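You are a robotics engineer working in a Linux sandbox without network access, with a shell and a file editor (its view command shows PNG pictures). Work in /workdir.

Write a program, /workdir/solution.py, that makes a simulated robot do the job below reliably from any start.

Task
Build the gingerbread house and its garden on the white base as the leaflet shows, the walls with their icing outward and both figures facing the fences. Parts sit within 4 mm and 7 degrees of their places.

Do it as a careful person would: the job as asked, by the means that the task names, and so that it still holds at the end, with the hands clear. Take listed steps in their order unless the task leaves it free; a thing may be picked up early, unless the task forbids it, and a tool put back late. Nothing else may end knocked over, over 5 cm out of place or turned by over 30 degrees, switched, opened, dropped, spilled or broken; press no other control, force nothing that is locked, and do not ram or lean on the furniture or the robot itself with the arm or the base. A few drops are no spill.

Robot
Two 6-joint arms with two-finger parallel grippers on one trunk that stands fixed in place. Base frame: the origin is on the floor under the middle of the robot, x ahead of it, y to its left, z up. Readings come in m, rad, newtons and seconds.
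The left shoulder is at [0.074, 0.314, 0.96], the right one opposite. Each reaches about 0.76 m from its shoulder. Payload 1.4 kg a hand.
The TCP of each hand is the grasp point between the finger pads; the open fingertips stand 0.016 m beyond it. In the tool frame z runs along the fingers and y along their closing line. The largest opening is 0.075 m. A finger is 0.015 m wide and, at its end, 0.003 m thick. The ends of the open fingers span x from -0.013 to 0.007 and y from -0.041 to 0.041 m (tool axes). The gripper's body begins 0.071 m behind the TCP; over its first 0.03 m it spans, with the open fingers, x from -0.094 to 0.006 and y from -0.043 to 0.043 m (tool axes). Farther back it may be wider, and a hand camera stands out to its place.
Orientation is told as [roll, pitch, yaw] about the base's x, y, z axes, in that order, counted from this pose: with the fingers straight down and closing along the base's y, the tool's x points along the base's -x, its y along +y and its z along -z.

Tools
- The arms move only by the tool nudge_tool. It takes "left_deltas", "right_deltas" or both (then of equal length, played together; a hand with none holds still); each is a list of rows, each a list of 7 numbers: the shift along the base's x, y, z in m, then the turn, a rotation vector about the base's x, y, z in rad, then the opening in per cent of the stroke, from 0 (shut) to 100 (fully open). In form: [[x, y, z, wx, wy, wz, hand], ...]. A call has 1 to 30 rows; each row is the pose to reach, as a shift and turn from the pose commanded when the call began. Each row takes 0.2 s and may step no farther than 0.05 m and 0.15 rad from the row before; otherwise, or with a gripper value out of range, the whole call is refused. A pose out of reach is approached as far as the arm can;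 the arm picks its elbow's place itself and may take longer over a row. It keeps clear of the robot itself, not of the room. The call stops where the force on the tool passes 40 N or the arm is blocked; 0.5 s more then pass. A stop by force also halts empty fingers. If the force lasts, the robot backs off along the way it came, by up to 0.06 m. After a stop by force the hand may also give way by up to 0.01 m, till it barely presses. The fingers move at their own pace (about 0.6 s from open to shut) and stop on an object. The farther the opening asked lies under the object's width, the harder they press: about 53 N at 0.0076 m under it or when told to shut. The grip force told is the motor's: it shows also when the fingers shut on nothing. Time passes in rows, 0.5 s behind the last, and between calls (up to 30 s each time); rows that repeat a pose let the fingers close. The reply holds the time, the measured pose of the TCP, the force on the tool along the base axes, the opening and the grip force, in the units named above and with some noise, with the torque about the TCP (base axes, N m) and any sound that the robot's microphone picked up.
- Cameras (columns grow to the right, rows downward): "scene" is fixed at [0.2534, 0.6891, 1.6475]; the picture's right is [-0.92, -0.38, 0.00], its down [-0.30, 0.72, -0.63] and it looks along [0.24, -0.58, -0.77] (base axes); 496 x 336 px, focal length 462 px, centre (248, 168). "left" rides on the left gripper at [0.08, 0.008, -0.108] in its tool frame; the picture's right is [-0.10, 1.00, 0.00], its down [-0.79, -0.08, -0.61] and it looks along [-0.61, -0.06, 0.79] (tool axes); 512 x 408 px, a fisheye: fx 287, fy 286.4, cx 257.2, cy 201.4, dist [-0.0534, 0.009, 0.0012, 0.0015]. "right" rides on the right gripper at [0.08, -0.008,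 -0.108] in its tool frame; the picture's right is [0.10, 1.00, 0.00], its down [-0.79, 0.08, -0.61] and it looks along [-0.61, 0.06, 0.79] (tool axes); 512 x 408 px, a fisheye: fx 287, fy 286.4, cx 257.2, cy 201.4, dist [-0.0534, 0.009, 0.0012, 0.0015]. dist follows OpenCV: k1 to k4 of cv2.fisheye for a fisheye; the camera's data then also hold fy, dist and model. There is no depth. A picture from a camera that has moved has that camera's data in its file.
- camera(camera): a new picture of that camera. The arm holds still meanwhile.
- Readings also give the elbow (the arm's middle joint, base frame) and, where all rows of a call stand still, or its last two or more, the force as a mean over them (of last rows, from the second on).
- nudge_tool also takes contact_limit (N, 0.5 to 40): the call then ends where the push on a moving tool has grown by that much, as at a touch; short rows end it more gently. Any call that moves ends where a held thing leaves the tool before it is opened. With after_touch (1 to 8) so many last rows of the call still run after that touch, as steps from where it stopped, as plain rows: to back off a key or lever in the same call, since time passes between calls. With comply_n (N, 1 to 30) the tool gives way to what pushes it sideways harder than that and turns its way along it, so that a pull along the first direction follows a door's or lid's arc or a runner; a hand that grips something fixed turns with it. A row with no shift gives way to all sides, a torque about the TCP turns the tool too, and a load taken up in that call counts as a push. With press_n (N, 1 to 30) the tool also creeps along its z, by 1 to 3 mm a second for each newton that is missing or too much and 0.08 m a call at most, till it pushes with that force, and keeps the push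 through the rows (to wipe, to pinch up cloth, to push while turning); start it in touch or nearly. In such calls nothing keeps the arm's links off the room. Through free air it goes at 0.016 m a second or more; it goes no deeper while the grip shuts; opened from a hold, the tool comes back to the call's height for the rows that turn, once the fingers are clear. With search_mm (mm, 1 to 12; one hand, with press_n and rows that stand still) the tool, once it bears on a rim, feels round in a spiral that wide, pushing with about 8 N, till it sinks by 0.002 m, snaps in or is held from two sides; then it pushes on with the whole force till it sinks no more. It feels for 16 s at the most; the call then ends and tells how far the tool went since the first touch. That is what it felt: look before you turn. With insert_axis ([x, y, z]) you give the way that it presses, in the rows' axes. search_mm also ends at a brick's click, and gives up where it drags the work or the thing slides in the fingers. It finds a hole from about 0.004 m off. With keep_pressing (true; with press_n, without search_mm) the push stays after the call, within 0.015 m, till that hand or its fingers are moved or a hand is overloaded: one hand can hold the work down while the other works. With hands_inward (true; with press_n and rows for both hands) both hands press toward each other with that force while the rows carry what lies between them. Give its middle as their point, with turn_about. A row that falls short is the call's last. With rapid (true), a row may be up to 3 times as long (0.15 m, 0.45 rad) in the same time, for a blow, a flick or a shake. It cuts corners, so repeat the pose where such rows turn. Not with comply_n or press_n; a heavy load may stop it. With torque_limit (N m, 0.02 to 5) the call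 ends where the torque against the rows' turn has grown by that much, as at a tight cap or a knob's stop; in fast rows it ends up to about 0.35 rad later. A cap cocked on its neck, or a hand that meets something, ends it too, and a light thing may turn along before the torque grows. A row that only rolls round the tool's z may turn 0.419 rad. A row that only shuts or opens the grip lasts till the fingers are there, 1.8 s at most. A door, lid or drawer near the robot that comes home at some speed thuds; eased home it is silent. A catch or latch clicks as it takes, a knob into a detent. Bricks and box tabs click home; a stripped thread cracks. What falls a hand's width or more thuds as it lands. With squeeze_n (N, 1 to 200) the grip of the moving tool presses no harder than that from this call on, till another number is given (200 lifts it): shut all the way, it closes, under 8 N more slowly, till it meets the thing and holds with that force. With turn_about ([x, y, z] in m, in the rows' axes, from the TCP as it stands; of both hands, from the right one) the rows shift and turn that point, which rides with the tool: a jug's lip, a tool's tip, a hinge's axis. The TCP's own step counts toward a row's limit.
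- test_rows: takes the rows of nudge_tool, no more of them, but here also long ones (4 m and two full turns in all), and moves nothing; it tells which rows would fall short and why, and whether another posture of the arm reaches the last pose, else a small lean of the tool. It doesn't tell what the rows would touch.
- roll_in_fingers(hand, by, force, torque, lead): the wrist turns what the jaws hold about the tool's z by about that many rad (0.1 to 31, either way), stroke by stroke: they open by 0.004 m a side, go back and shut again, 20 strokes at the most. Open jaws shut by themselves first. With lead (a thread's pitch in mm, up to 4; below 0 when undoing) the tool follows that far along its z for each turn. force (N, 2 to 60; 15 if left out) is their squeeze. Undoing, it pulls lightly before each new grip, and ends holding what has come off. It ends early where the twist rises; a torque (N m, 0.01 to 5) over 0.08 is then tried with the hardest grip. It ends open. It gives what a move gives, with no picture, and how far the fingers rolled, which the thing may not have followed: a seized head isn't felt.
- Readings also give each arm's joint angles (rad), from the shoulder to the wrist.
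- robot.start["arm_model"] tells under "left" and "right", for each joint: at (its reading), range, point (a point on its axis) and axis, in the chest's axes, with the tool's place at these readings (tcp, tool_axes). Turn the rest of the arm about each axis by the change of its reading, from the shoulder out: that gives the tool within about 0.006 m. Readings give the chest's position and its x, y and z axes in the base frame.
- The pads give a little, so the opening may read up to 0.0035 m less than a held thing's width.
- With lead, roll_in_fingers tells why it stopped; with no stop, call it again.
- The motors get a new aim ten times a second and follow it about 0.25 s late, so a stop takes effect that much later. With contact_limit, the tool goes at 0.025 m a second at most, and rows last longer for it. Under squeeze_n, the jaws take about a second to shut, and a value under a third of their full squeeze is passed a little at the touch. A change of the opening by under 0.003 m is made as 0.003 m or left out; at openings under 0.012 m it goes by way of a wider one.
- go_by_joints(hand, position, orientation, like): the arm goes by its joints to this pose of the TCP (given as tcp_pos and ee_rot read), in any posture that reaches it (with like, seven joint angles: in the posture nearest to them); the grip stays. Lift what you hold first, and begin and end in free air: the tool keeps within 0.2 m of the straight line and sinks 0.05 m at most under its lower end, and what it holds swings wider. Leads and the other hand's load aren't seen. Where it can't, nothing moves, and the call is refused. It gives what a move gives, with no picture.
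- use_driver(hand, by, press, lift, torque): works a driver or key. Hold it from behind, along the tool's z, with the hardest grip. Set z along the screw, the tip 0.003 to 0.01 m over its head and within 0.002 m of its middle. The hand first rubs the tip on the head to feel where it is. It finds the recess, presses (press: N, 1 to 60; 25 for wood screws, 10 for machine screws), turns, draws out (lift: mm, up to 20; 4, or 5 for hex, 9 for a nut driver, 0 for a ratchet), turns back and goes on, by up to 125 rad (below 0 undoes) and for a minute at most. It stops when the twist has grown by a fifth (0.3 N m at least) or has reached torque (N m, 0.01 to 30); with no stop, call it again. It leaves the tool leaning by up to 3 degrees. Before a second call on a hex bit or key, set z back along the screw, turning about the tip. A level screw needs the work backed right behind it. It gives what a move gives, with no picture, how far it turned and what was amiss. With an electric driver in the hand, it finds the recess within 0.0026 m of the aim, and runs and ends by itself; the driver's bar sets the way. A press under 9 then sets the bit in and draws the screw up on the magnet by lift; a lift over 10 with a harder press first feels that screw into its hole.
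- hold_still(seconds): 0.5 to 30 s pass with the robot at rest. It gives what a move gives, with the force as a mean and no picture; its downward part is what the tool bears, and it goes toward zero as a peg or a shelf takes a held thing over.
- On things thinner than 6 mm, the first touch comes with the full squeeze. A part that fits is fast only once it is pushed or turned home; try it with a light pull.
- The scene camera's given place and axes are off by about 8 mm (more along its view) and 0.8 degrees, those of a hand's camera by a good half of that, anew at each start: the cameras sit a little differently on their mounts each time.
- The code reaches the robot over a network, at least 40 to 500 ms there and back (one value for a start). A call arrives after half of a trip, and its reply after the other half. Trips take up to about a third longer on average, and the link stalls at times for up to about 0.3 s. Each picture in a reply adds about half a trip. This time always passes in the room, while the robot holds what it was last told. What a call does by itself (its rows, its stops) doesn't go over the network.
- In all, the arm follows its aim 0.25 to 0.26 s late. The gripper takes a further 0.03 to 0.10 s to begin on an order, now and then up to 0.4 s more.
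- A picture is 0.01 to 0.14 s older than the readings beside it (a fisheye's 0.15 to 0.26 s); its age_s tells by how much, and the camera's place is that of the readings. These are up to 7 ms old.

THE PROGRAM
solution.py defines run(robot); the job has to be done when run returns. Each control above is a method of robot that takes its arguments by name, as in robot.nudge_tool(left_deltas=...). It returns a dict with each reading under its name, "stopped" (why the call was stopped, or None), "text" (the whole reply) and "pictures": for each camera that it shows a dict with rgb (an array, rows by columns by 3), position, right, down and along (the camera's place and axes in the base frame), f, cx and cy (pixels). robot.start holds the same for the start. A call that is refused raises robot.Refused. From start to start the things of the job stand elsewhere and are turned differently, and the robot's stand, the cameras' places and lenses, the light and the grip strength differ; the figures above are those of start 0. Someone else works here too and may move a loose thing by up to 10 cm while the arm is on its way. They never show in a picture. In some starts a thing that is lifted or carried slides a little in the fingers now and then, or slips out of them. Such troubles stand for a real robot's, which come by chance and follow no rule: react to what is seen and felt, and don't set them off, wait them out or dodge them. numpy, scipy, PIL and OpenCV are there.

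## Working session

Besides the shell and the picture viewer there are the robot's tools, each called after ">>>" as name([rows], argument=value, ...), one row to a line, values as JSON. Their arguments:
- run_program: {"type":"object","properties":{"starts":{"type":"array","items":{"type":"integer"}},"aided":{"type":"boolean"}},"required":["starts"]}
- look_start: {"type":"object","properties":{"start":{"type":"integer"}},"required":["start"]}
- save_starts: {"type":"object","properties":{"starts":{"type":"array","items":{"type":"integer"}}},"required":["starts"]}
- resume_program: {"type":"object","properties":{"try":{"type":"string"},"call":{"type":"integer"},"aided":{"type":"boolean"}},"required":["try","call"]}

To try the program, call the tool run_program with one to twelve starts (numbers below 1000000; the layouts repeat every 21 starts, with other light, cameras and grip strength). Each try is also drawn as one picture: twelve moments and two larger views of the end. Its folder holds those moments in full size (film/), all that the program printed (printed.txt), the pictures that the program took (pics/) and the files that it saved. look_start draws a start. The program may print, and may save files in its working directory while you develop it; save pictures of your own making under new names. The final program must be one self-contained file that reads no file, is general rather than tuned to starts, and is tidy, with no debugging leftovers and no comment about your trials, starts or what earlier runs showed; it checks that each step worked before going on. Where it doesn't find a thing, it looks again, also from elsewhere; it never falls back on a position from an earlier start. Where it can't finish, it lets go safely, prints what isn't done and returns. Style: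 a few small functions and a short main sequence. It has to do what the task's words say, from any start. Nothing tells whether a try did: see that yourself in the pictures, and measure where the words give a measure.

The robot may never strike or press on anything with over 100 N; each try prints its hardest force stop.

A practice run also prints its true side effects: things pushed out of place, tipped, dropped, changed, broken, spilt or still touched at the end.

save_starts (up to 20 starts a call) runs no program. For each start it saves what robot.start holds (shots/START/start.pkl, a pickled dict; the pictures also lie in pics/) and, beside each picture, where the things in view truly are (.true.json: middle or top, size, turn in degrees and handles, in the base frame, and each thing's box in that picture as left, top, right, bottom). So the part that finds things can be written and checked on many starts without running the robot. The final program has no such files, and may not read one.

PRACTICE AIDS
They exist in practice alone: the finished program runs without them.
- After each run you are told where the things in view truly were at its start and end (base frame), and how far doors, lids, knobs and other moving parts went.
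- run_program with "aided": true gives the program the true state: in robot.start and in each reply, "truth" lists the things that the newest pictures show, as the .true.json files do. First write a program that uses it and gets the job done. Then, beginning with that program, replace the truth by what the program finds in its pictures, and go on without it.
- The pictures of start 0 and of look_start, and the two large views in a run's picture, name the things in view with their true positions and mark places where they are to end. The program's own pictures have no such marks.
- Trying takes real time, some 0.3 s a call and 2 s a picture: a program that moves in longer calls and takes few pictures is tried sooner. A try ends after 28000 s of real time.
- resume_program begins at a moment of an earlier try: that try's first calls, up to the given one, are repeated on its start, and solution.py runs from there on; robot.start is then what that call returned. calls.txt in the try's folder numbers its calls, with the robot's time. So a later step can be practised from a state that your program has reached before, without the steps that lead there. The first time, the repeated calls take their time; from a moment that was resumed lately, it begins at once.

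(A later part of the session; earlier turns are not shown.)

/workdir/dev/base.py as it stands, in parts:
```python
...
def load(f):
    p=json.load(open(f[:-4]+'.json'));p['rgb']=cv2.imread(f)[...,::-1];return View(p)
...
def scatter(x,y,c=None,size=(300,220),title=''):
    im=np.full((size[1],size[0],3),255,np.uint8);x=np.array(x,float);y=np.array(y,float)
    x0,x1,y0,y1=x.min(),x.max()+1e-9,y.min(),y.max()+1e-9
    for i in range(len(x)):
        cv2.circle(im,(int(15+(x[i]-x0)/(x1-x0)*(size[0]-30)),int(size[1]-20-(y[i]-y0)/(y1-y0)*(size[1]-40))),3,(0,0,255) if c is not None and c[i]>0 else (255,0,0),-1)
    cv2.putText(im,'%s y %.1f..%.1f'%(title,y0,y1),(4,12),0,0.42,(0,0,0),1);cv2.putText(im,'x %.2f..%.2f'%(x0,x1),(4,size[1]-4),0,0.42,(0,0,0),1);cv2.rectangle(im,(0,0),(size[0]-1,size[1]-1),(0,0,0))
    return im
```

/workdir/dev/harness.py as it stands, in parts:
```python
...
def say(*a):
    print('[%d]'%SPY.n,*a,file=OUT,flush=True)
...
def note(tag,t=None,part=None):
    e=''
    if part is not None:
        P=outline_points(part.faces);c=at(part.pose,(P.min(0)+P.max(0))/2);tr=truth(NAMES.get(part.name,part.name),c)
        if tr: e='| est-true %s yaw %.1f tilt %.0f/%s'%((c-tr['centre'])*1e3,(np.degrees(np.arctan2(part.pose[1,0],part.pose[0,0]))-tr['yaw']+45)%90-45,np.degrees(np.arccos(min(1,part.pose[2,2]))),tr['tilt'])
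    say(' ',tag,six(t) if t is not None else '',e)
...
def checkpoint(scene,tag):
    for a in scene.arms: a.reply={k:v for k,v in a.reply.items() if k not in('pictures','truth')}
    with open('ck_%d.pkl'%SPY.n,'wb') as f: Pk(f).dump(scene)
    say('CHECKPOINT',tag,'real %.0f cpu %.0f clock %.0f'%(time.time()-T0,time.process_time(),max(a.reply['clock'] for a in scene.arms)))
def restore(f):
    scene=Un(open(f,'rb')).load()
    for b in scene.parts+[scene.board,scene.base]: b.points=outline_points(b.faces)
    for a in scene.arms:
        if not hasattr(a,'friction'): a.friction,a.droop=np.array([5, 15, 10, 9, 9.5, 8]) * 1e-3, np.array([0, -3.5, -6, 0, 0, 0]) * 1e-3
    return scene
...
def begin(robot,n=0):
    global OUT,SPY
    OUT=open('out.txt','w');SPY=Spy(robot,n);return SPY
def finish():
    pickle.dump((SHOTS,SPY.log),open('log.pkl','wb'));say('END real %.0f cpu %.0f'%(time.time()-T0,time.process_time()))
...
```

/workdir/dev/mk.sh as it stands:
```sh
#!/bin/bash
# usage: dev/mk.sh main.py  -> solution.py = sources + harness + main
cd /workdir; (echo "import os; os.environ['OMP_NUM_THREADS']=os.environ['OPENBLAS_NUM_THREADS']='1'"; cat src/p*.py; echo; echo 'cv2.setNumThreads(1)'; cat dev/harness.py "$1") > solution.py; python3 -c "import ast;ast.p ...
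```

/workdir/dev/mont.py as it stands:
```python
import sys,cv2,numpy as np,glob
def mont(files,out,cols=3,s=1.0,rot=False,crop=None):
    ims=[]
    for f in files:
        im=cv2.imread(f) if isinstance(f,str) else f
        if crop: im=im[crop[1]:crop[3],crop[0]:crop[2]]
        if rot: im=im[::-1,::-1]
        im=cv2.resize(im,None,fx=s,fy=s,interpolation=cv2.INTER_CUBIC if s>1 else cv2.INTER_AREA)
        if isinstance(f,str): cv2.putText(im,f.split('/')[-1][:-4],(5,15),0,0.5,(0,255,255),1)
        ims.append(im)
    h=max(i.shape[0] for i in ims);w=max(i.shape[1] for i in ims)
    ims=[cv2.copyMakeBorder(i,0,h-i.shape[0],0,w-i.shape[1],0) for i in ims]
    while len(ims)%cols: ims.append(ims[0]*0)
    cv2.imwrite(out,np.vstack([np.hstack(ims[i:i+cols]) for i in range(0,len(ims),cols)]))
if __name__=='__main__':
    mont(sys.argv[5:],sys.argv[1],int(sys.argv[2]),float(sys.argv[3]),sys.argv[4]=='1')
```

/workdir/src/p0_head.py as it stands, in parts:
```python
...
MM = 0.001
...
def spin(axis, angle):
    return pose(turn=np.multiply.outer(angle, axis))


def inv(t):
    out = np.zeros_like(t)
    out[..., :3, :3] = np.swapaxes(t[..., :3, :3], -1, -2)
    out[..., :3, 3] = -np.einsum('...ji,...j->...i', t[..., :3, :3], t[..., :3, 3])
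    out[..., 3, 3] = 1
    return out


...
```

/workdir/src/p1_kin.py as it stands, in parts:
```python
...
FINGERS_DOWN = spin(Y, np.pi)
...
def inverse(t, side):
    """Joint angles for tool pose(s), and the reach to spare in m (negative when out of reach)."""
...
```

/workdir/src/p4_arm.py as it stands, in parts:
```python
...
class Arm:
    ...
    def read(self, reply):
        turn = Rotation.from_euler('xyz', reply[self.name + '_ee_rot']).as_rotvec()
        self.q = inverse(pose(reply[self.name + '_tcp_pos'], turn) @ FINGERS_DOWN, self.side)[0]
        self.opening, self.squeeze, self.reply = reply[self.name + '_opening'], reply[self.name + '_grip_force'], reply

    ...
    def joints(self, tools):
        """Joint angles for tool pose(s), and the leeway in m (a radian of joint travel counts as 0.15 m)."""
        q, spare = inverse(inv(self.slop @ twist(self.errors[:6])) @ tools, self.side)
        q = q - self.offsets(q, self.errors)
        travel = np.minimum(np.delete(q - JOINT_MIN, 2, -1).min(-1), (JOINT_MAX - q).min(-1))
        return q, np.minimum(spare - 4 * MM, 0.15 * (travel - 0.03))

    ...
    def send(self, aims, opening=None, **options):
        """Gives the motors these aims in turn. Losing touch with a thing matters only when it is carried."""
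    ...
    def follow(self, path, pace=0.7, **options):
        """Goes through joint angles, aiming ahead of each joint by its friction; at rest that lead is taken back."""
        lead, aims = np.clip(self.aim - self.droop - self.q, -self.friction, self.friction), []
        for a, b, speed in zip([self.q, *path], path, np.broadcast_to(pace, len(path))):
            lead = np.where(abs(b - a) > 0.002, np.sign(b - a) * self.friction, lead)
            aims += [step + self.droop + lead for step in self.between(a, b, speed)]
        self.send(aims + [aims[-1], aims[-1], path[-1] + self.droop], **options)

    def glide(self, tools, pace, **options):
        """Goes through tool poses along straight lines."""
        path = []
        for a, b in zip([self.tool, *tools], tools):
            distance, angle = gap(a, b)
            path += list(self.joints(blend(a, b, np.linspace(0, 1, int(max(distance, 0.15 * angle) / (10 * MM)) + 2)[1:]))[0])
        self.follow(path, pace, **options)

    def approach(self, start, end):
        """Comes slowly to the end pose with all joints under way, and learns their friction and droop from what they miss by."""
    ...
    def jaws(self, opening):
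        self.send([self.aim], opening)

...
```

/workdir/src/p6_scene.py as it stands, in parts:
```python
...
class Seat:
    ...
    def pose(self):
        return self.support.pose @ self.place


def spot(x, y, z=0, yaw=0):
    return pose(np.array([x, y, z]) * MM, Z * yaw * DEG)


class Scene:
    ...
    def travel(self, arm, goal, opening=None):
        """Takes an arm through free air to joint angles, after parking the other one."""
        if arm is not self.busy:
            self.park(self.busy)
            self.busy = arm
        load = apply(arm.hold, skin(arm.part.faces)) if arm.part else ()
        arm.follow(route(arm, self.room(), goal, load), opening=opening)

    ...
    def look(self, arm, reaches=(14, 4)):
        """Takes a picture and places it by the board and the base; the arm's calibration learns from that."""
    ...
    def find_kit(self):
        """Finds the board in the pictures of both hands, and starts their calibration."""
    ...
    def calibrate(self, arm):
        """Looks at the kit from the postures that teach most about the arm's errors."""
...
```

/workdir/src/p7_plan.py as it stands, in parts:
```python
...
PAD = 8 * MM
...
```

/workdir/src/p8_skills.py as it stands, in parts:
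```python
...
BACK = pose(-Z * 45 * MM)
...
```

>>> run_program(starts=[11,3], aided=true)

```text
start 11: the program ran to its end; ended at 368 s after 260 calls; force stops 0; side effects: none; picture: runs/021_start11/film.png
truly, at the start (base frame, m): gingerbread gable middle [0.535, 0.245, 0.807], turned -90.0 degrees; gingerbread wall middle [0.425, 0.245, 0.784], turned -90.0 degrees; gingerbread roof panel middle [0.437, -0.248, 0.764], turned 0.0 degrees; gingerbread figure middle [0.31, 0.287, 0.787], turned -90.0 degrees; wafer fence middle [0.28, 0.055, 0.772], turned -90.0 degrees; gingerbread gable middle [0.48, 0.245, 0.807], turned -90.0 degrees; gingerbread wall middle [0.37, 0.245, 0.784], turned -90.0 degrees; gingerbread roof panel middle [0.567, -0.23, 0.764], turned -71.0 degrees; gingerbread figure middle [0.31, 0.203, 0.787], turned -90.0 degrees; wafer fence middle [0.28, -0.055, 0.772], turned -90.0 degrees; chocolate chimney middle [0.344, -0.194, 0.772], turned 81.0 degrees; forked tree half middle [0.28, -0.165, 0.792], turned -90.0 degrees; pointed tree half middle [0.28, -0.268, 0.799], turned -90.0 degrees; peppermint stick middle [0.35, -0.285, 0.787], turned -90.0 degrees; pastry board middle [0.42, 0.0, 0.754], turned -90.0 degrees; grooved house base middle [0.46, 0.0, 0.763], turned -90.0 degrees
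truly, at the end (base frame, m): gingerbread gable middle [0.535, 0.245, 0.807], turned -90.0 degrees; gingerbread wall middle [0.425, 0.245, 0.784], turned -90.0 degrees; gingerbread roof panel middle [0.437, -0.248, 0.764], turned 0.0 degrees; gingerbread figure middle [0.31, 0.287, 0.787], turned -90.0 degrees; wafer fence middle [0.28, 0.055, 0.772], turned -90.0 degrees; gingerbread gable middle [0.48, 0.245, 0.807], turned -90.0 degrees; gingerbread wall middle [0.37, 0.245, 0.784], turned -90.0 degrees; gingerbread roof panel middle [0.567, -0.23, 0.764], turned -71.0 degrees; gingerbread figure middle [0.31, 0.203, 0.787], turned -90.0 degrees; wafer fence middle [0.28, -0.055, 0.772], turned -90.0 degrees; chocolate chimney middle [0.344, -0.194, 0.772], turned 81.0 degrees; forked tree half middle [0.28, -0.165, 0.792], turned -90.0 degrees; pointed tree half middle [0.28, -0.268, 0.799], turned -90.0 degrees; peppermint stick middle [0.35, -0.285, 0.787], turned -90.0 degrees; pastry board middle [0.42, 0.0, 0.754], turned -90.0 degrees; grooved house base middle [0.46, 0.0, 0.763], turned -90.0 degrees

start 3: the program ran to its end; ended at 465 s after 260 calls; force stops 0; side effects: none; picture: runs/021_start3/film.png
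truly, at the start (base frame, m): gingerbread gable middle [0.635, 0.195, 0.807], turned -90.0 degrees; gingerbread wall middle [0.525, 0.195, 0.784], turned -90.0 degrees; gingerbread roof panel middle [0.537, -0.298, 0.764], turned 0.0 degrees; gingerbread figure middle [0.41, 0.237, 0.787], turned -90.0 degrees; wafer fence middle [0.38, 0.005, 0.772], turned -90.0 degrees; gingerbread gable middle [0.58, 0.195, 0.807], turned -90.0 degrees; gingerbread wall middle [0.47, 0.195, 0.784], turned -90.0 degrees; gingerbread roof panel middle [0.647, -0.298, 0.764], turned 0.0 degrees; gingerbread figure middle [0.41, 0.153, 0.787], turned -90.0 degrees; wafer fence middle [0.38, -0.105, 0.772], turned -90.0 degrees; chocolate chimney middle [0.416, -0.354, 0.772], turned -84.0 degrees; forked tree half middle [0.38, -0.215, 0.792], turned -90.0 degrees; pointed tree half middle [0.38, -0.318, 0.799], turned -90.0 degrees; peppermint stick middle [0.45, -0.335, 0.787], turned -90.0 degrees; pastry board middle [0.52, -0.05, 0.754], turned -90.0 degrees; grooved house base middle [0.56, -0.05, 0.763], turned -90.0 degrees
truly, at the end (base frame, m): gingerbread gable middle [0.635, 0.195, 0.807], turned -90.0 degrees; gingerbread wall middle [0.525, 0.195, 0.784], turned -90.0 degrees; gingerbread roof panel middle [0.537, -0.298, 0.764], turned 0.0 degrees; gingerbread figure middle [0.41, 0.237, 0.787], turned -90.0 degrees; wafer fence middle [0.38, 0.005, 0.772], turned -90.0 degrees; gingerbread gable middle [0.58, 0.195, 0.807], turned -90.0 degrees; gingerbread wall middle [0.47, 0.195, 0.784], turned -90.0 degrees; gingerbread roof panel middle [0.647, -0.298, 0.764], turned 0.0 degrees; gingerbread figure middle [0.41, 0.153, 0.787], turned -90.0 degrees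; wafer fence middle [0.38, -0.105, 0.772], turned -90.0 degrees; chocolate chimney middle [0.416, -0.354, 0.772], turned -84.0 degrees; forked tree half middle [0.38, -0.215, 0.792], turned -90.0 degrees; pointed tree half middle [0.38, -0.318, 0.799], turned -90.0 degrees; peppermint stick middle [0.45, -0.335, 0.787], turned -90.0 degrees; pastry board middle [0.52, -0.05, 0.754], turned -90.0 degrees; grooved house base middle [0.56, -0.05, 0.763], turned -90.0 degrees
```

```bash
cd /workdir && cat > tmp/g.py <<'E'
exec(open('/workdir/dev/base.py').read())
ims=[]
for s in (11,3):
    D=np.load('runs/021_start%d/D.npy'%s)
    for k in (0,1):
        for m in (0,1,2):
            d=D[(D[:,0]==m)]
            ims.append(scatter(d[:,3+k],d[:,5+k]-d[:,3+k],d[:,3+k]>d[:,1+k],size=(400,220),title='s%d arm%d mode%d'%(s,k,m)))
mont(ims,'tmp/m.png',3)
E
python3 tmp/g.py
```

```text
(no output)
```

View /workdir/tmp/m.png

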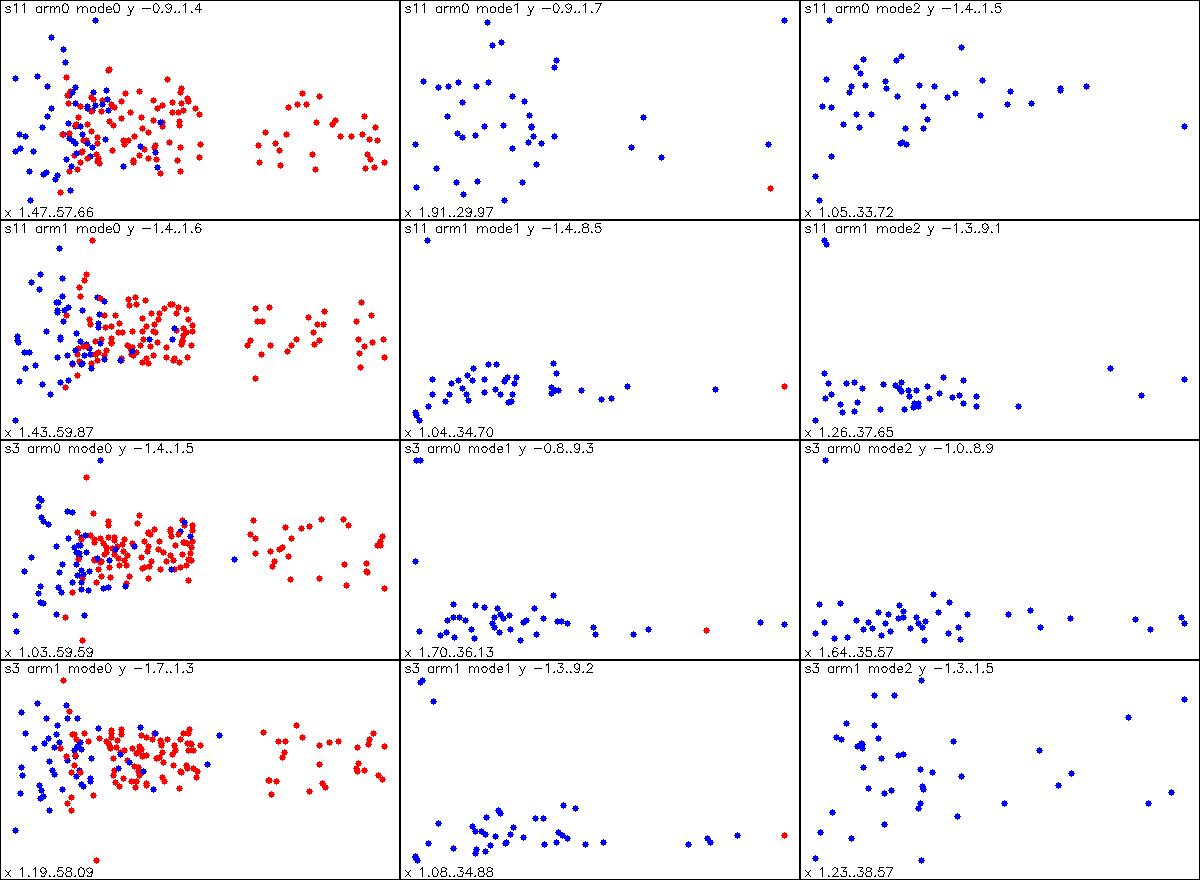

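```bash
cd /workdir && cat > dev/m2.py <<'E'
def run(robot):
    robot=begin(robot,26)
    try:
        S=restore('/workdir/runs/019_start11/ck_26.pkl');L,R=S.arms
        for i,arm,z in ((2,L,48),(3,L,48),(1,L,80),(0,L,80),(4,L,45),(5,L,45),(8,R,36),(9,R,60)):
            p=S.parts[i];T=p.pose@spot(0,0,z)@FINGERS_DOWN@spin(Z,np.pi/2)@pose(-Z*PAD)
            if arm.joints(T)[1]<0.002: T=T@spin(Z,np.pi)
            S.travel(arm,arm.joints(T@BACK)[0],0.03);S.look(arm)
            for _ in range(2): arm.approach(T@BACK,T)
            note(p.name,inv(T)@arm.tool);bad=False
            for a,b in [(9.5,5.5),(9.5,5.0),(12.5,5.0),(8.6,5.0),(9.5,4.6),(8.6,4.6),(8.6,4.2),(12.5,4.6),(9.5,4.2),(8.6,3.5)]:
                o=[]
                for k in range(4):
                    arm.jaws(0.02);arm.jaws(a*MM);x=arm.opening;t=arm.reply['clock'];arm.jaws(b*MM);o.append('%4.1f>%.1f/%2.0f %.1fs'%(x*1e3,arm.opening*1e3,arm.squeeze,arm.reply['clock']-t))
                    if arm.squeeze>30 or arm.opening<5.3*MM: bad=True;break
                say('%4.1f %.1f'%(a,b),' | '.join(o))
                if bad: break
            arm.jaws(0.03);arm.glide([T@BACK],0.4)
    except Exception: say(traceback.format_exc())
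    finally: finish()
E
dev/mk.sh dev/m2.py
```

```text
(no output)
```

>>> resume_program(try="019_start11", call=26)

```text
start 11: the program ran to its end; ended at 331 s after 147 calls; force stops 0; side effects: none; picture: runs/022_start11/film.png
truly, at the start (base frame, m): gingerbread gable middle [0.535, 0.245, 0.807], turned -90.0 degrees; gingerbread wall middle [0.425, 0.245, 0.784], turned -90.0 degrees; gingerbread roof panel middle [0.437, -0.248, 0.764], turned 0.0 degrees; gingerbread figure middle [0.31, 0.287, 0.787], turned -90.0 degrees; wafer fence middle [0.28, 0.055, 0.772], turned -90.0 degrees; gingerbread gable middle [0.48, 0.245, 0.807], turned -90.0 degrees; gingerbread wall middle [0.37, 0.245, 0.784], turned -90.0 degrees; gingerbread roof panel middle [0.567, -0.23, 0.764], turned -71.0 degrees; gingerbread figure middle [0.31, 0.203, 0.787], turned -90.0 degrees; wafer fence middle [0.28, -0.055, 0.772], turned -90.0 degrees; chocolate chimney middle [0.344, -0.194, 0.772], turned 81.0 degrees; forked tree half middle [0.28, -0.165, 0.792], turned -90.0 degrees; pointed tree half middle [0.28, -0.268, 0.799], turned -90.0 degrees; peppermint stick middle [0.35, -0.285, 0.787], turned -90.0 degrees; pastry board middle [0.42, 0.0, 0.754], turned -90.0 degrees; grooved house base middle [0.46, 0.0, 0.763], turned -90.0 degrees
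truly, at the end (base frame, m): gingerbread gable middle [0.554, 0.245, 0.803], turned -90.0 degrees; gingerbread wall middle [0.426, 0.245, 0.784], turned -90.0 degrees; gingerbread roof panel middle [0.437, -0.248, 0.764], turned 0.0 degrees; gingerbread figure middle [0.309, 0.287, 0.787], turned -90.0 degrees; wafer fence middle [0.28, 0.055, 0.772], turned -90.0 degrees; gingerbread gable middle [0.479, 0.245, 0.807], turned -90.0 degrees; gingerbread wall middle [0.371, 0.245, 0.784], turned -91.0 degrees; gingerbread roof panel middle [0.567, -0.23, 0.764], turned -71.0 degrees; gingerbread figure middle [0.31, 0.203, 0.787], turned -91.0 degrees; wafer fence middle [0.28, -0.055, 0.772], turned -90.0 degrees; chocolate chimney middle [0.344, -0.194, 0.772], turned 81.0 degrees; forked tree half middle [0.281, -0.165, 0.792], turned -90.0 degrees; pointed tree half middle [0.282, -0.268, 0.799], turned -90.0 degrees; peppermint stick middle [0.35, -0.285, 0.787], turned -90.0 degrees; grooved house base middle [0.46, 0.0, 0.763], turned -90.0 degrees; pastry board middle [0.42, 0.0, 0.754], turned -90.0 degrees
```

```bash
cd /workdir && cat runs/022_start11/out.txt | cut -d' ' -f2-
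```

```text
  wall [ 1.1  1.1 -1.7] [-0.1 -0.  -0.1] 
STOPPED stopped in row 1 (left hand): the held thing left the tool; the commanded pose is now the measured one
 9.5 5.5 10.1>5.5/ 2 2.0s |  8.8>5.7/ 0 1.0s |  9.1>5.7/ 0 1.3s |  9.4>6.0/ 0 1.3s
 9.5 5.0  9.9>4.7/48 1.1s
  wall [-1.2  0.7  0.1] [-0.3 -0.   0.2] 
STOPPED stopped in row 1 (left hand): the held thing left the tool; the commanded pose is now the measured one
 9.5 5.5 10.1>5.7/ 0 2.1s |  9.4>5.5/ 3 1.0s |  8.8>5.7/ 1 1.3s |  9.4>5.5/ 3 1.3s
 9.5 5.0  8.8>4.9/ 1 1.3s
  gable [ 0.6 -0.9  1.6] [ 0.3 -0.1 -0.1] 
STOPPED stopped in row 1 (left hand): the held thing left the tool; the commanded pose is now the measured one
 9.5 5.5  9.9>4.4/35 2.3s
  gable [-0.1  0.1 -1.4] [-0.1 -0.1  0. ] 
 9.5 5.5  8.8>6.5/ 8 1.2s |  9.1>5.7/ 0 1.3s |  9.1>6.2/ 0 1.4s |  8.6>5.5/ 0 1.0s
 9.5 5.0  8.8>5.7/ 0 1.3s |  9.1>4.9/ 4 1.2s
  figure [-0.4 -1.   0.9] [ 0.1 -0.   0.1] 
STOPPED stopped in row 1 (left hand): the held thing left the tool; the commanded pose is now the measured one
 9.5 5.5  9.9>6.5/ 6 1.0s |  9.4>4.4/36 1.9s
  figure [ 0.7 -1.1 -0.5] [ 0.1 -0.1  0.1] 
 9.5 5.5  8.8>5.2/39 1.0s
  forked tree [-0.5  0.3 -0.9] [-0.1 -0.1  0. ] 
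STOPPED stopped in row 1 (right hand): the held thing left the tool; the commanded pose is now the measured one
 9.5 5.5  9.1>4.7/36 2.2s
  pointed tree [1.4 0.1 0.2] [ 0.1  0.2 -0.3] 
STOPPED stopped in row 1 (right hand): the held thing left the tool; the commanded pose is now the measured one
 9.5 5.5  9.4>6.2/ 0 2.0s | 10.1>6.5/ 0 1.2s |  8.8>5.5/ 2 1.3s |  8.8>5.5/ 2 1.0s
 9.5 5.0  8.8>5.7/ 0 1.4s |  9.6>5.5/ 2 5.6s |  8.8>5.7/ 0 1.0s |  9.6>5.5/ 3 1.0s
12.5 5.0 12.5>5.2/ 2 1.0s
END real 213 cpu 6
```

```bash
cd /workdir && cat > dev/m2.py <<'E'
def run(robot):
    robot=begin(robot,26)
    try:
        S=restore('/workdir/runs/019_start11/ck_26.pkl');L,R=S.arms
        M=[(9.8,6.1,0),(13,6.1,0),(9.8,0,10),(13,0,10),(9.8,6.6,0),(20,6.6,0),(9.8,0,7),(13,4.5,12)]
        for (i,arm,z),(a,b,sq) in zip(((2,L,48),(3,L,48),(1,L,80),(0,L,80),(4,L,45),(5,L,45),(8,R,36),(9,R,60)),M):
            p=S.parts[i];T=p.pose@spot(0,0,z)@FINGERS_DOWN@spin(Z,np.pi/2)@pose(-Z*PAD)
            if arm.joints(T)[1]<0.002: T=T@spin(Z,np.pi)
            S.travel(arm,arm.joints(T@BACK)[0],0.03);S.look(arm)
            for _ in range(2): arm.approach(T@BACK,T)
            o=[]
            for k in range(12):
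                n=SPY.n
                arm.send([arm.aim],0.02,squeeze_n=200)
                if a<20: arm.jaws(a*MM)
                x=arm.opening;t=arm.reply['clock'];arm.send([arm.aim],b*MM,**({'squeeze_n':sq} if sq else {}));o.append('%4.1f>%.1f/%2.0f %.1fs'%(x*1e3,arm.opening*1e3,arm.squeeze,arm.reply['clock']-t))
                if arm.opening<4.5*MM: break
            say(p.name,a,b,sq,'|'.join(o))
            arm.send([arm.aim],0.03,squeeze_n=200);arm.glide([T@BACK],0.4)
    except Exception: say(traceback.format_exc())
    finally: finish()
E
dev/mk.sh dev/m2.py
```

```text
(no output)
```

>>> resume_program(try="019_start11", call=26)

```text
start 11: the program ran to its end; ended at 439 s after 247 calls; force stops 0; side effects: ginger tree1 broken; picture: runs/023_start11/film.png
truly, at the start (base frame, m): gingerbread gable middle [0.535, 0.245, 0.807], turned -90.0 degrees; gingerbread wall middle [0.425, 0.245, 0.784], turned -90.0 degrees; gingerbread roof panel middle [0.437, -0.248, 0.764], turned 0.0 degrees; gingerbread figure middle [0.31, 0.287, 0.787], turned -90.0 degrees; wafer fence middle [0.28, 0.055, 0.772], turned -90.0 degrees; gingerbread gable middle [0.48, 0.245, 0.807], turned -90.0 degrees; gingerbread wall middle [0.37, 0.245, 0.784], turned -90.0 degrees; gingerbread roof panel middle [0.567, -0.23, 0.764], turned -71.0 degrees; gingerbread figure middle [0.31, 0.203, 0.787], turned -90.0 degrees; wafer fence middle [0.28, -0.055, 0.772], turned -90.0 degrees; chocolate chimney middle [0.344, -0.194, 0.772], turned 81.0 degrees; forked tree half middle [0.28, -0.165, 0.792], turned -90.0 degrees; pointed tree half middle [0.28, -0.268, 0.799], turned -90.0 degrees; peppermint stick middle [0.35, -0.285, 0.787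], turned -90.0 degrees; pastry board middle [0.42, 0.0, 0.754], turned -90.0 degrees; grooved house base middle [0.46, 0.0, 0.763], turned -90.0 degrees
truly, at the end (base frame, m): gingerbread gable middle [0.535, 0.244, 0.807], turned -90.0 degrees; gingerbread wall middle [0.426, 0.245, 0.784], turned -90.0 degrees; gingerbread roof panel middle [0.437, -0.248, 0.764], turned 0.0 degrees; gingerbread figure middle [0.311, 0.287, 0.787], turned -91.0 degrees; wafer fence middle [0.28, 0.055, 0.772], turned -90.0 degrees; gingerbread gable middle [0.479, 0.245, 0.807], turned -90.0 degrees; gingerbread wall middle [0.37, 0.245, 0.784], turned -91.0 degrees; gingerbread roof panel middle [0.567, -0.23, 0.764], turned -71.0 degrees; gingerbread figure middle [0.31, 0.203, 0.787], turned -91.0 degrees; wafer fence middle [0.28, -0.055, 0.772], turned -90.0 degrees; chocolate chimney middle [0.344, -0.194, 0.772], turned 81.0 degrees; forked tree half middle [0.28, -0.165, 0.792], turned -90.0 degrees; pointed tree half middle [0.3, -0.268, 0.793], turned -90.0 degrees; peppermint stick middle [0.35, -0.285, 0.787], turned -90.0 degrees; grooved house base middle [0.46, 0.0, 0.763], turned -90.0 degrees; pastry board middle [0.42, 0.0, 0.754], turned -90.0 degrees
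```

```bash
cd /workdir && cat runs/023_start11/out.txt | cut -d' ' -f2- | cut -c1-260
```

```text
wall 9.8 6.1 0 10.1>6.8/ 5 1.2s| 9.4>6.2/ 0 1.3s|10.1>6.5/ 0 1.2s| 8.8>5.7/ 0 1.0s| 9.6>5.2/ 1 1.0s|10.4>6.8/ 0 1.2s| 9.4>6.8/ 0 1.2s| 9.4>7.0/ 0 1.0s| 9.6>5.5/ 0 1.0s| 9.1>6.0/ 0 1.0s| 9.9>5.7/ 0 1.3s| 9.6>6.2/ 0 1.3s
wall 13 6.1 0 13.3>4.4/34 1.2s
gable 9.8 0 10  8.8>6.2/11 1.5s|10.1>6.2/10 1.1s|10.1>6.2/ 9 1.0s|10.1>6.2/ 9 1.0s|10.4>6.2/ 9 1.0s|10.4>6.2/ 9 1.0s|10.4>6.2/ 9 1.1s|10.4>6.2/ 9 1.0s|10.1>6.2/ 9 1.0s|10.4>6.2/ 9 1.0s|10.4>6.2/ 9 1.0s|10.1>6.2/ 9 1.0s
gable 13 0 10 13.3>5.7/11 1.7s|12.7>5.7/12 1.0s|12.7>5.7/11 1.7s|12.7>5.7/12 1.3s|12.7>5.7/10 1.5s|12.7>5.7/11 1.7s|12.7>5.7/10 1.7s|12.7>5.7/11 1.5s|12.7>5.7/11 1.7s|12.7>5.7/11 1.5s|12.7>5.7/10 1.7s|12.7>5.7/11 1.5s
figure 9.8 6.6 0  9.4>7.0/ 4 1.3s| 9.9>7.0/ 5 1.3s| 9.6>7.0/ 1 1.3s| 9.9>7.0/ 5 1.1s| 9.9>6.8/ 6 1.0s| 9.4>7.0/ 5 1.0s| 9.9>7.5/ 0 1.0s| 9.1>7.0/ 4 1.3s| 9.9>6.8/ 5 1.3s| 9.4>7.0/ 0 1.4s| 9.9>7.0/ 5 1.3s| 9.9>7.3/ 0 1.0s
figure 20 6.6 0 20.3>7.0/ 2 1.1s|20.0>7.0/ 5 1.0s|20.0>7.0/ 6 1.0s|20.0>7.0/ 6 1.0s|20.0>7.0/ 6 1.0s|20.0>7.0/ 5 1.0s|20.0>7.0/ 6 1.0s|20.0>7.0/ 5 1.0s|20.0>6.8/ 5 1.0s|19.8>6.8/ 5 1.0s|19.8>7.3/ 0 1.0s|20.3>7.0/ 1 5.6s
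forked tree 9.8 0 7 10.1>4.9/51 1.0s| 9.6>4.9/ 9 1.0s| 9.9>4.9/ 7 1.0s| 9.9>5.2/ 6 1.0s|10.1>4.4/ 7 1.5s
STOPPED stopped in row 1 (right hand): the held thing left the tool; the commanded pose is now the measured one
pointed tree 13 4.5 12 13.5>6.5/ 8 1.0s|13.5>6.5/ 8 1.0s|13.5>2.6/51 2.7s
END real 274 cpu 7
```

```bash
cd /workdir && cat > dev/m2.py <<'E'
def run(robot):
    robot=begin(robot,0)
    try:
        S=Scene(robot)
        for arm in S.arms: arm.follow([inverse(pose((0.24, 0.5 * arm.side, 0.99)) @ FINGERS_DOWN, arm.side)[0]])
        S.find_kit();S.busy=S.arms[0]
        for arm in S.arms[::-1]: S.calibrate(arm)
        checkpoint(S,'calibrated');L,R=S.arms
        sh=int(round((S.board.pose[1,3]+0.1)/0.05));rng=np.random.default_rng(sh)
        M=[[(6.6,0),(0,12)],[(6.6,0),(3.5,0)],[(6.6,0),(9.8,0),(4.5,0)],[(6.35,0)]]
        for j,(i,arm,z) in enumerate(((2,L,48),(3,L,48),(1,L,80),(0,L,80),(4,L,45),(5,L,45),(8,R,36),(9,R,60))):
            p=S.parts[i];T=p.pose@spot(0,0,z)@FINGERS_DOWN@spin(Z,np.pi/2)@pose(-Z*PAD);m=M[(j+sh)%4]
            if arm.joints(T)[1]<0.002: T=T@spin(Z,np.pi)
            S.travel(arm,arm.joints(T@BACK)[0],0.03);S.look(arm)
            o=[]
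            for k in range(7):
                arm.send([arm.aim],0.025,squeeze_n=200);arm.approach(T@pose(-Z*0.02),T@pose(Y*rng.uniform(-1,1)*MM));arm.jaws(0.018);x=[]
                for b,sq in m:
                    arm.send([arm.aim],b*MM,**({'squeeze_n':sq} if sq else {}));x.append('%.1f/%.0f'%(arm.opening*1e3,arm.squeeze))
                o.append(' '.join(x))
                if arm.opening<4.5*MM: break
            say(p.name,m,' | '.join(o))
            arm.send([arm.aim],0.03,squeeze_n=200);arm.glide([T@BACK],0.4)
    except Exception: say(traceback.format_exc())
    finally: finish()
E
dev/mk.sh dev/m2.py
```

```text
(no output)
```

>>> run_program(starts=[11,6,2], aided=true)

```text
start 11: the program ran to its end; ended at 448 s after 255 calls; force stops 0; side effects: none; picture: runs/024_start11/film.png
truly, at the start (base frame, m): gingerbread gable middle [0.535, 0.245, 0.807], turned -90.0 degrees; gingerbread wall middle [0.425, 0.245, 0.784], turned -90.0 degrees; gingerbread roof panel middle [0.437, -0.248, 0.764], turned 0.0 degrees; gingerbread figure middle [0.31, 0.287, 0.787], turned -90.0 degrees; wafer fence middle [0.28, 0.055, 0.772], turned -90.0 degrees; gingerbread gable middle [0.48, 0.245, 0.807], turned -90.0 degrees; gingerbread wall middle [0.37, 0.245, 0.784], turned -90.0 degrees; gingerbread roof panel middle [0.567, -0.23, 0.764], turned -71.0 degrees; gingerbread figure middle [0.31, 0.203, 0.787], turned -90.0 degrees; wafer fence middle [0.28, -0.055, 0.772], turned -90.0 degrees; chocolate chimney middle [0.344, -0.194, 0.772], turned 81.0 degrees; forked tree half middle [0.28, -0.165, 0.792], turned -90.0 degrees; pointed tree half middle [0.28, -0.268, 0.799], turned -90.0 degrees; peppermint stick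 middle [0.35, -0.285, 0.787], turned -90.0 degrees; pastry board middle [0.42, 0.0, 0.754], turned -90.0 degrees; grooved house base middle [0.46, 0.0, 0.763], turned -90.0 degrees
truly, at the end (base frame, m): gingerbread gable middle [0.557, 0.245, 0.801], turned -90.0 degrees; gingerbread wall middle [0.423, 0.245, 0.784], turned -90.0 degrees; gingerbread roof panel middle [0.437, -0.248, 0.764], turned 0.0 degrees; gingerbread figure middle [0.309, 0.287, 0.787], turned -90.0 degrees; wafer fence middle [0.28, 0.055, 0.772], turned -90.0 degrees; gingerbread gable middle [0.461, 0.245, 0.803], turned -90.0 degrees; gingerbread wall middle [0.369, 0.245, 0.784], turned -90.0 degrees; gingerbread roof panel middle [0.567, -0.23, 0.764], turned -71.0 degrees; gingerbread figure middle [0.309, 0.202, 0.787], turned -90.0 degrees; wafer fence middle [0.28, -0.055, 0.772], turned -90.0 degrees; chocolate chimney middle [0.344, -0.194, 0.772], turned 81.0 degrees; forked tree half middle [0.28, -0.165, 0.792], turned -90.0 degrees; pointed tree half middle [0.284, -0.268, 0.799], turned -90.0 degrees; peppermint stick middle [0.35, -0.285, 0.787], turned -90.0 degrees; grooved house base middle [0.46, 0.0, 0.763], turned -90.0 degrees; pastry board middle [0.42, 0.0, 0.754], turned -90.0 degrees

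start 6: the program ran to its end; ended at 436 s after 250 calls; force stops 0; side effects: none; picture: runs/024_start6/film.png
truly, at the start (base frame, m): gingerbread gable middle [0.535, 0.195, 0.807], turned -90.0 degrees; gingerbread wall middle [0.425, 0.195, 0.784], turned -90.0 degrees; gingerbread roof panel middle [0.437, -0.298, 0.764], turned 0.0 degrees; gingerbread figure middle [0.31, 0.237, 0.787], turned -90.0 degrees; wafer fence middle [0.28, 0.005, 0.772], turned -90.0 degrees; gingerbread gable middle [0.48, 0.195, 0.807], turned -90.0 degrees; gingerbread wall middle [0.37, 0.195, 0.784], turned -90.0 degrees; gingerbread roof panel middle [0.613, -0.324, 0.761], turned -176.0 degrees; gingerbread figure middle [0.31, 0.153, 0.787], turned -90.0 degrees; wafer fence middle [0.28, -0.105, 0.772], turned -90.0 degrees; chocolate chimney middle [0.531, -0.337, 0.772], turned 118.0 degrees; forked tree half middle [0.28, -0.215, 0.792], turned -90.0 degrees; pointed tree half middle [0.28, -0.318, 0.799], turned -90.0 degrees; peppermint stick middle [0.35, -0.335, 0.787], turned -90.0 degrees; pastry board middle [0.42, -0.05, 0.754], turned -90.0 degrees; grooved house base middle [0.46, -0.05, 0.763], turned -90.0 degrees
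truly, at the end (base frame, m): gingerbread gable middle [0.537, 0.195, 0.807], turned -90.0 degrees; gingerbread wall middle [0.425, 0.195, 0.784], turned -90.0 degrees; gingerbread roof panel middle [0.437, -0.298, 0.764], turned 0.0 degrees; gingerbread figure middle [0.309, 0.236, 0.787], turned -90.0 degrees; wafer fence middle [0.28, 0.005, 0.772], turned -90.0 degrees; gingerbread gable middle [0.497, 0.195, 0.804], turned -90.0 degrees; gingerbread wall middle [0.372, 0.195, 0.784], turned -90.0 degrees; gingerbread roof panel middle [0.615, -0.324, 0.761], turned -177.0 degrees; gingerbread figure middle [0.299, 0.152, 0.785], turned -90.0 degrees; wafer fence middle [0.28, -0.105, 0.772], turned -90.0 degrees; chocolate chimney middle [0.531, -0.337, 0.772], turned 118.0 degrees; forked tree half middle [0.28, -0.215, 0.792], turned -90.0 degrees; pointed tree half middle [0.264, -0.317, 0.796], turned -90.0 degrees; peppermint stick middle [0.35, -0.335, 0.787], turned -90.0 degrees; grooved house base middle [0.46, -0.05, 0.763], turned -90.0 degrees; pastry board middle [0.42, -0.05, 0.754], turned -90.0 degrees

start 2: the program ran to its end; ended at 608 s after 281 calls; force stops 0; side effects: ginger wall1 broken; picture: runs/024_start2/film.png
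truly, at the start (base frame, m): gingerbread gable middle [0.535, 0.145, 0.807], turned -90.0 degrees; gingerbread wall middle [0.425, 0.145, 0.784], turned -90.0 degrees; gingerbread roof panel middle [0.437, -0.348, 0.764], turned 0.0 degrees; gingerbread figure middle [0.31, 0.187, 0.787], turned -90.0 degrees; wafer fence middle [0.28, -0.045, 0.772], turned -90.0 degrees; gingerbread gable middle [0.48, 0.145, 0.807], turned -90.0 degrees; gingerbread wall middle [0.37, 0.145, 0.784], turned -90.0 degrees; gingerbread roof panel middle [0.566, -0.368, 0.764], turned 151.0 degrees; gingerbread figure middle [0.31, 0.103, 0.787], turned -90.0 degrees; wafer fence middle [0.28, -0.155, 0.772], turned -90.0 degrees; chocolate chimney middle [0.635, -0.233, 0.755], turned 18.0 degrees; forked tree half middle [0.28, -0.265, 0.792], turned -90.0 degrees; pointed tree half middle [0.28, -0.368, 0.799], turned -90.0 degrees; peppermint stick middle [0.35, -0.385, 0.787], turned -90.0 degrees; pastry board middle [0.42, -0.1, 0.754], turned -90.0 degrees; grooved house base middle [0.46, -0.1, 0.763], turned -90.0 degrees
truly, at the end (base frame, m): gingerbread gable middle [0.534, 0.145, 0.807], turned -90.0 degrees; gingerbread wall middle [0.424, 0.145, 0.784], turned -90.0 degrees; gingerbread roof panel middle [0.437, -0.348, 0.764], turned 0.0 degrees; gingerbread figure middle [0.298, 0.186, 0.785], turned -90.0 degrees; wafer fence middle [0.28, -0.045, 0.772], turned -90.0 degrees; gingerbread gable middle [0.478, 0.144, 0.807], turned -90.0 degrees; gingerbread wall middle [0.383, 0.145, 0.78], turned -90.0 degrees; gingerbread roof panel middle [0.566, -0.368, 0.764], turned 151.0 degrees; gingerbread figure middle [0.309, 0.103, 0.787], turned -90.0 degrees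; wafer fence middle [0.28, -0.155, 0.772], turned -90.0 degrees; chocolate chimney middle [0.635, -0.233, 0.755], turned 18.0 degrees; forked tree half middle [0.281, -0.265, 0.792], turned -91.0 degrees; pointed tree half middle [0.278, -0.368, 0.799], turned -90.0 degrees; peppermint stick middle [0.35, -0.385, 0.787], turned -90.0 degrees; grooved house base middle [0.46, -0.1, 0.763], turned -90.0 degrees; pastry board middle [0.42, -0.1, 0.754], turned -90.0 degrees
```

```bash
cd /workdir && cat runs/024_start*/out.txt | cut -d' ' -f2- | cut -c1-260 | sort -t'[' -k2
```

```text
CHECKPOINT calibrated real 65 cpu 11 clock 82
CHECKPOINT calibrated real 66 cpu 11 clock 84
CHECKPOINT calibrated real 70 cpu 11 clock 94
END real 358 cpu 16
END real 366 cpu 17
END real 535 cpu 17
STOPPED stopped in row 1 (left hand): the held thing left the tool; the commanded pose is now the measured one
STOPPED stopped in row 1 (left hand): the held thing left the tool; the commanded pose is now the measured one
STOPPED stopped in row 1 (left hand): the held thing left the tool; the commanded pose is now the measured one
STOPPED stopped in row 1 (left hand): the held thing left the tool; the commanded pose is now the measured one
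STOPPED stopped in row 1 (left hand): the held thing left the tool; the commanded pose is now the measured one
STOPPED stopped in row 1 (left hand): the held thing left the tool; the commanded pose is now the measured one
STOPPED stopped in row 1 (right hand): the held thing left the tool; the commanded pose is now the measured one
gable [(6.35, 0)] 4.4/36
gable [(6.35, 0)] 6.7/5 | 5.7/17 | 5.9/3 | 6.2/0 | 6.5/0 | 6.7/0 | 6.2/3
figure [(6.35, 0)] 6.8/0 | 5.7/1 | 5.7/1 | 5.7/1 | 5.7/2 | 5.7/1 | 5.7/1
forked tree [(6.35, 0)] 6.8/4 | 6.8/0 | 5.6/1 | 7.4/0 | 6.8/0 | 5.6/1 | 7.2/0
wall [(6.35, 0)] 7.0/0 | 6.2/0 | 6.5/0 | 7.3/0 | 6.5/0 | 6.8/0 | 6.0/1
pointed tree [(6.35, 0)] 7.0/4 | 6.7/5 | 6.7/0 | 7.3/0 | 6.7/0 | 7.3/0 | 6.7/0
wall [(6.6, 0), (0, 12)] 6.7/4 4.9/12 | 5.9/2 4.6/11 | 7.0/0 4.6/12 | 7.0/0 4.6/13 | 7.0/0 4.6/13 | 7.0/0 4.6/12 | 7.0/0 4.6/13
figure [(6.6, 0), (0, 12)] 6.7/4 5.4/11 | 6.7/0 5.1/12 | 6.2/0 4.6/12 | 7.6/0 4.9/12 | 7.6/0 4.9/12 | 7.6/0 4.6/12 | 7.6/0 4.9/12
pointed tree [(6.6, 0), (0, 12)] 6.8/3 4.8/11 | 7.4/0 4.6/13 | 7.2/0 4.6/13 | 7.2/0 4.6/13 | 7.2/0 4.6/13 | 7.2/0 4.6/12 | 7.2/0 4.6/13
gable [(6.6, 0), (0, 12)] 6.8/4 4.9/11 | 6.0/0 4.4/12
gable [(6.6, 0), (0, 12)] 7.0/1 5.2/12 | 6.4/0 4.8/13 | 7.4/0 4.8/12 | 7.6/0 4.8/13 | 7.4/0 4.8/13 | 7.4/0 4.8/12 | 7.4/0 4.8/12
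forked tree [(6.6, 0), (0, 12)] 7.0/2 5.2/11 | 6.5/0 4.9/11 | 6.0/0 4.7/12 | 7.3/0 4.7/11 | 7.3/0 4.7/12 | 7.3/0 4.7/12 | 7.3/0 4.7/12
gable [(6.6, 0), (3.5, 0)] 6.5/0 5.5/6 | 5.7/0 3.4/41
pointed tree [(6.6, 0), (3.5, 0)] 6.8/0 5.2/10 | 6.2/0 5.2/10 | 6.2/0 3.9/4
wall [(6.6, 0), (3.5, 0)] 7.0/1 4.9/11 | 7.6/0 4.9/9 | 5.7/0 4.9/10 | 5.7/0 2.4/52
wall [(6.6, 0), (3.5, 0)] 7.0/2 5.0/18 | 6.2/0 4.8/13 | 5.8/1 4.0/44
figure [(6.6, 0), (3.5, 0)] 7.2/0 4.4/9
figure [(6.6, 0), (3.5, 0)] 7.6/0 5.1/44 | 5.9/0 4.3/5
figure [(6.6, 0), (9.8, 0), (4.5, 0)] 6.6/0 9.2/0 5.0/0 | 6.0/0 10.0/0 4.8/3 | 7.6/0 12.4/0 4.8/5 | 7.4/0 10.4/0 4.8/0 | 7.6/0 9.2/0 4.8/2 | 7.6/0 10.0/0 4.8/4 | 7.4/0 10.4/0 4.8/0
wall [(6.6, 0), (9.8, 0), (4.5, 0)] 6.8/3 9.6/0 4.9/4 | 6.0/0 9.9/0 4.9/6 | 5.7/0 9.6/0 4.7/1 | 7.3/0 10.4/0 4.4/3
wall [(6.6, 0), (9.8, 0), (4.5, 0)] 6.8/4 9.2/0 6.2/14 | 6.8/2 9.6/0 4.8/0 | 7.4/0 10.4/0 4.8/0 | 7.6/0 9.0/0 4.2/4
forked tree [(6.6, 0), (9.8, 0), (4.5, 0)] 7.0/1 10.0/0 6.5/13 | 7.3/0 10.3/0 5.7/6 | 7.3/0 10.3/0 4.1/46
gable [(6.6, 0), (9.8, 0), (4.5, 0)] 7.0/2 10.0/0 6.2/13 | 7.0/2 9.7/0 6.2/14 | 7.0/2 9.7/0 6.2/13 | 7.0/2 10.0/0 6.2/13 | 7.0/0 9.7/0 4.9/3 | 5.9/0 10.0/0 4.9/6 | 7.6/0 9.2/0 4.9/4
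figure [(6.6, 0), (9.8, 0), (4.5, 0)] 7.0/2 9.9/0 6.5/14 | 7.0/1 9.9/0 6.5/13 | 7.0/1 9.9/0 6.5/13 | 7.0/1 10.1/0 6.5/11 | 7.3/0 10.1/0 5.5/6 | 7.0/0 9.9/0 5.5/8 | 6.8/0 9.6/0 5.5/5
```

```bash
cd /workdir && cat > dev/m2.py <<'E'
def run(robot):
    robot=begin(robot,0)
    try:
        r=robot.test_rows(left_deltas=[[0,0,0.001,0,0,0,100]]);say(list(r.keys()),r['text'][:300])
        for a,b in ((75,9.5),(75,20),(40,9.5),(20,6.5),(9.8,4.5),(13,9.5)):
          for k in range(4):
            robot.nudge_tool(left_deltas=[[0,0,0,0,0,0,a/.75]]);t=robot.hold_still(seconds=0.5)['clock']
            r=robot.nudge_tool(left_deltas=[[0,0,0.003*(-1)**k,0,0,0,b/.75]]);o=[r]
            for j in range(7): o.append(robot.camera(camera='left') if k==0 and a==75 and b==9.5 else robot.test_rows(left_deltas=[[0,0,0.001,0,0,0,100]]))
            o.append(robot.hold_still(seconds=0.5))
            say(a,b,' '.join('%.1f:%.1f/%.0f'%(r['clock']-t,r['left_opening']*1e3,r['left_grip_force']) for r in o if 'left_opening' in r))
    except Exception: say(traceback.format_exc())
    finally: finish()
E
dev/mk.sh dev/m2.py
```

```text
(no output)
```

>>> run_program(starts=[6], aided=true)

```text
start 6: the program ran to its end; ended at 113 s after 265 calls; force stops 0; side effects: none; picture: runs/025_start6/film.png
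truly, at the start (base frame, m): gingerbread gable middle [0.535, 0.195, 0.807], turned -90.0 degrees; gingerbread wall middle [0.425, 0.195, 0.784], turned -90.0 degrees; gingerbread roof panel middle [0.437, -0.298, 0.764], turned 0.0 degrees; gingerbread figure middle [0.31, 0.237, 0.787], turned -90.0 degrees; wafer fence middle [0.28, 0.005, 0.772], turned -90.0 degrees; gingerbread gable middle [0.48, 0.195, 0.807], turned -90.0 degrees; gingerbread wall middle [0.37, 0.195, 0.784], turned -90.0 degrees; gingerbread roof panel middle [0.613, -0.324, 0.761], turned -176.0 degrees; gingerbread figure middle [0.31, 0.153, 0.787], turned -90.0 degrees; wafer fence middle [0.28, -0.105, 0.772], turned -90.0 degrees; chocolate chimney middle [0.531, -0.337, 0.772], turned 118.0 degrees; forked tree half middle [0.28, -0.215, 0.792], turned -90.0 degrees; pointed tree half middle [0.28, -0.318, 0.799], turned -90.0 degrees; peppermint stick middle [0.35, -0.335, 0.787], turned -90.0 degrees; pastry board middle [0.42, -0.05, 0.754], turned -90.0 degrees; grooved house base middle [0.46, -0.05, 0.763], turned -90.0 degrees
truly, at the end (base frame, m): gingerbread gable middle [0.535, 0.195, 0.807], turned -90.0 degrees; gingerbread wall middle [0.425, 0.195, 0.784], turned -90.0 degrees; gingerbread roof panel middle [0.437, -0.298, 0.764], turned 0.0 degrees; gingerbread figure middle [0.31, 0.237, 0.787], turned -90.0 degrees; wafer fence middle [0.28, 0.005, 0.772], turned -90.0 degrees; gingerbread gable middle [0.48, 0.195, 0.807], turned -90.0 degrees; gingerbread wall middle [0.37, 0.195, 0.784], turned -90.0 degrees; gingerbread roof panel middle [0.613, -0.324, 0.761], turned -176.0 degrees; gingerbread figure middle [0.31, 0.153, 0.787], turned -90.0 degrees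; wafer fence middle [0.28, -0.105, 0.772], turned -90.0 degrees; chocolate chimney middle [0.531, -0.337, 0.772], turned 118.0 degrees; forked tree half middle [0.28, -0.215, 0.792], turned -90.0 degrees; pointed tree half middle [0.28, -0.318, 0.799], turned -90.0 degrees; peppermint stick middle [0.35, -0.335, 0.787], turned -90.0 degrees; pastry board middle [0.42, -0.05, 0.754], turned -90.0 degrees; grooved house base middle [0.46, -0.05, 0.763], turned -90.0 degrees
```

```bash
cd /workdir && cat runs/025_start*/out.txt | cut -d' ' -f2- | cut -c1-400; head -30 runs/025_start6/calls.txt
```

```text
['stopped', 'text', 'every row is in reach', 'truth', 'pictures'] every row is in reach
75 9.5 1.3:9.8/0 3.0:9.8/0
75 9.5 1.3:9.6/0 2.8:9.6/0
75 9.5 1.2:8.6/0 2.9:8.6/0
75 9.5 1.2:10.0/0 2.8:10.0/0
75 20 0.8:20.4/0 2.2:20.4/0
75 20 1.2:20.4/0 2.7:20.4/0
75 20 0.8:19.8/0 2.3:19.8/0
75 20 1.3:19.8/0 2.7:19.8/0
40 9.5 1.2:9.6/0 2.7:9.6/0
40 9.5 0.8:9.4/0 2.3:9.4/0
40 9.5 0.8:8.8/0 2.3:8.8/0
40 9.5 1.3:9.6/0 2.8:9.6/0
20 6.5 0.8:7.4/0 2.2:7.4/0
20 6.5 1.2:6.8/0 2.7:6.8/0
20 6.5 1.2:5.6/0 2.8:5.6/0
20 6.5 0.8:7.4/0 2.3:7.4/0
9.8 4.5 1.3:3.8/0 2.8:3.8/0
9.8 4.5 1.3:4.8/0 2.7:4.8/0
9.8 4.5 1.2:5.2/0 2.7:5.2/0
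9.8 4.5 1.3:4.6/0 2.8:4.6/0
13 9.5 0.8:9.2/0 2.3:9.2/0
13 9.5 1.3:10.2/0 2.8:10.2/0
13 9.5 1.4:10.2/0 3.0:10.2/0
13 9.5 1.3:10.2/0 2.7:10.2/0
END real 124 cpu 1
1 0.1 s test_rows
2 0.8 s nudge_tool
3 1.9 s hold_still
4 3.2 s nudge_tool
5 3.2 s camera
6 3.4 s camera
7 3.4 s camera
8 3.5 s camera
9 3.6 s camera
10 3.7 s camera
11 3.8 s camera
12 4.9 s hold_still
13 6.1 s nudge_tool
14 7.1 s hold_still
15 8.4 s nudge_tool
16 8.5 s test_rows
17 8.6 s test_rows
18 8.6 s test_rows
19 8.7 s test_rows
20 8.7 s test_rows
21 8.8 s test_rows
22 8.8 s test_rows
23 9.9 s hold_still
24 11.1 s nudge_tool
25 12.2 s hold_still
26 13.4 s nudge_tool
27 13.5 s test_rows
28 13.6 s test_rows
29 13.6 s test_rows
30 13.7 s test_rows
```

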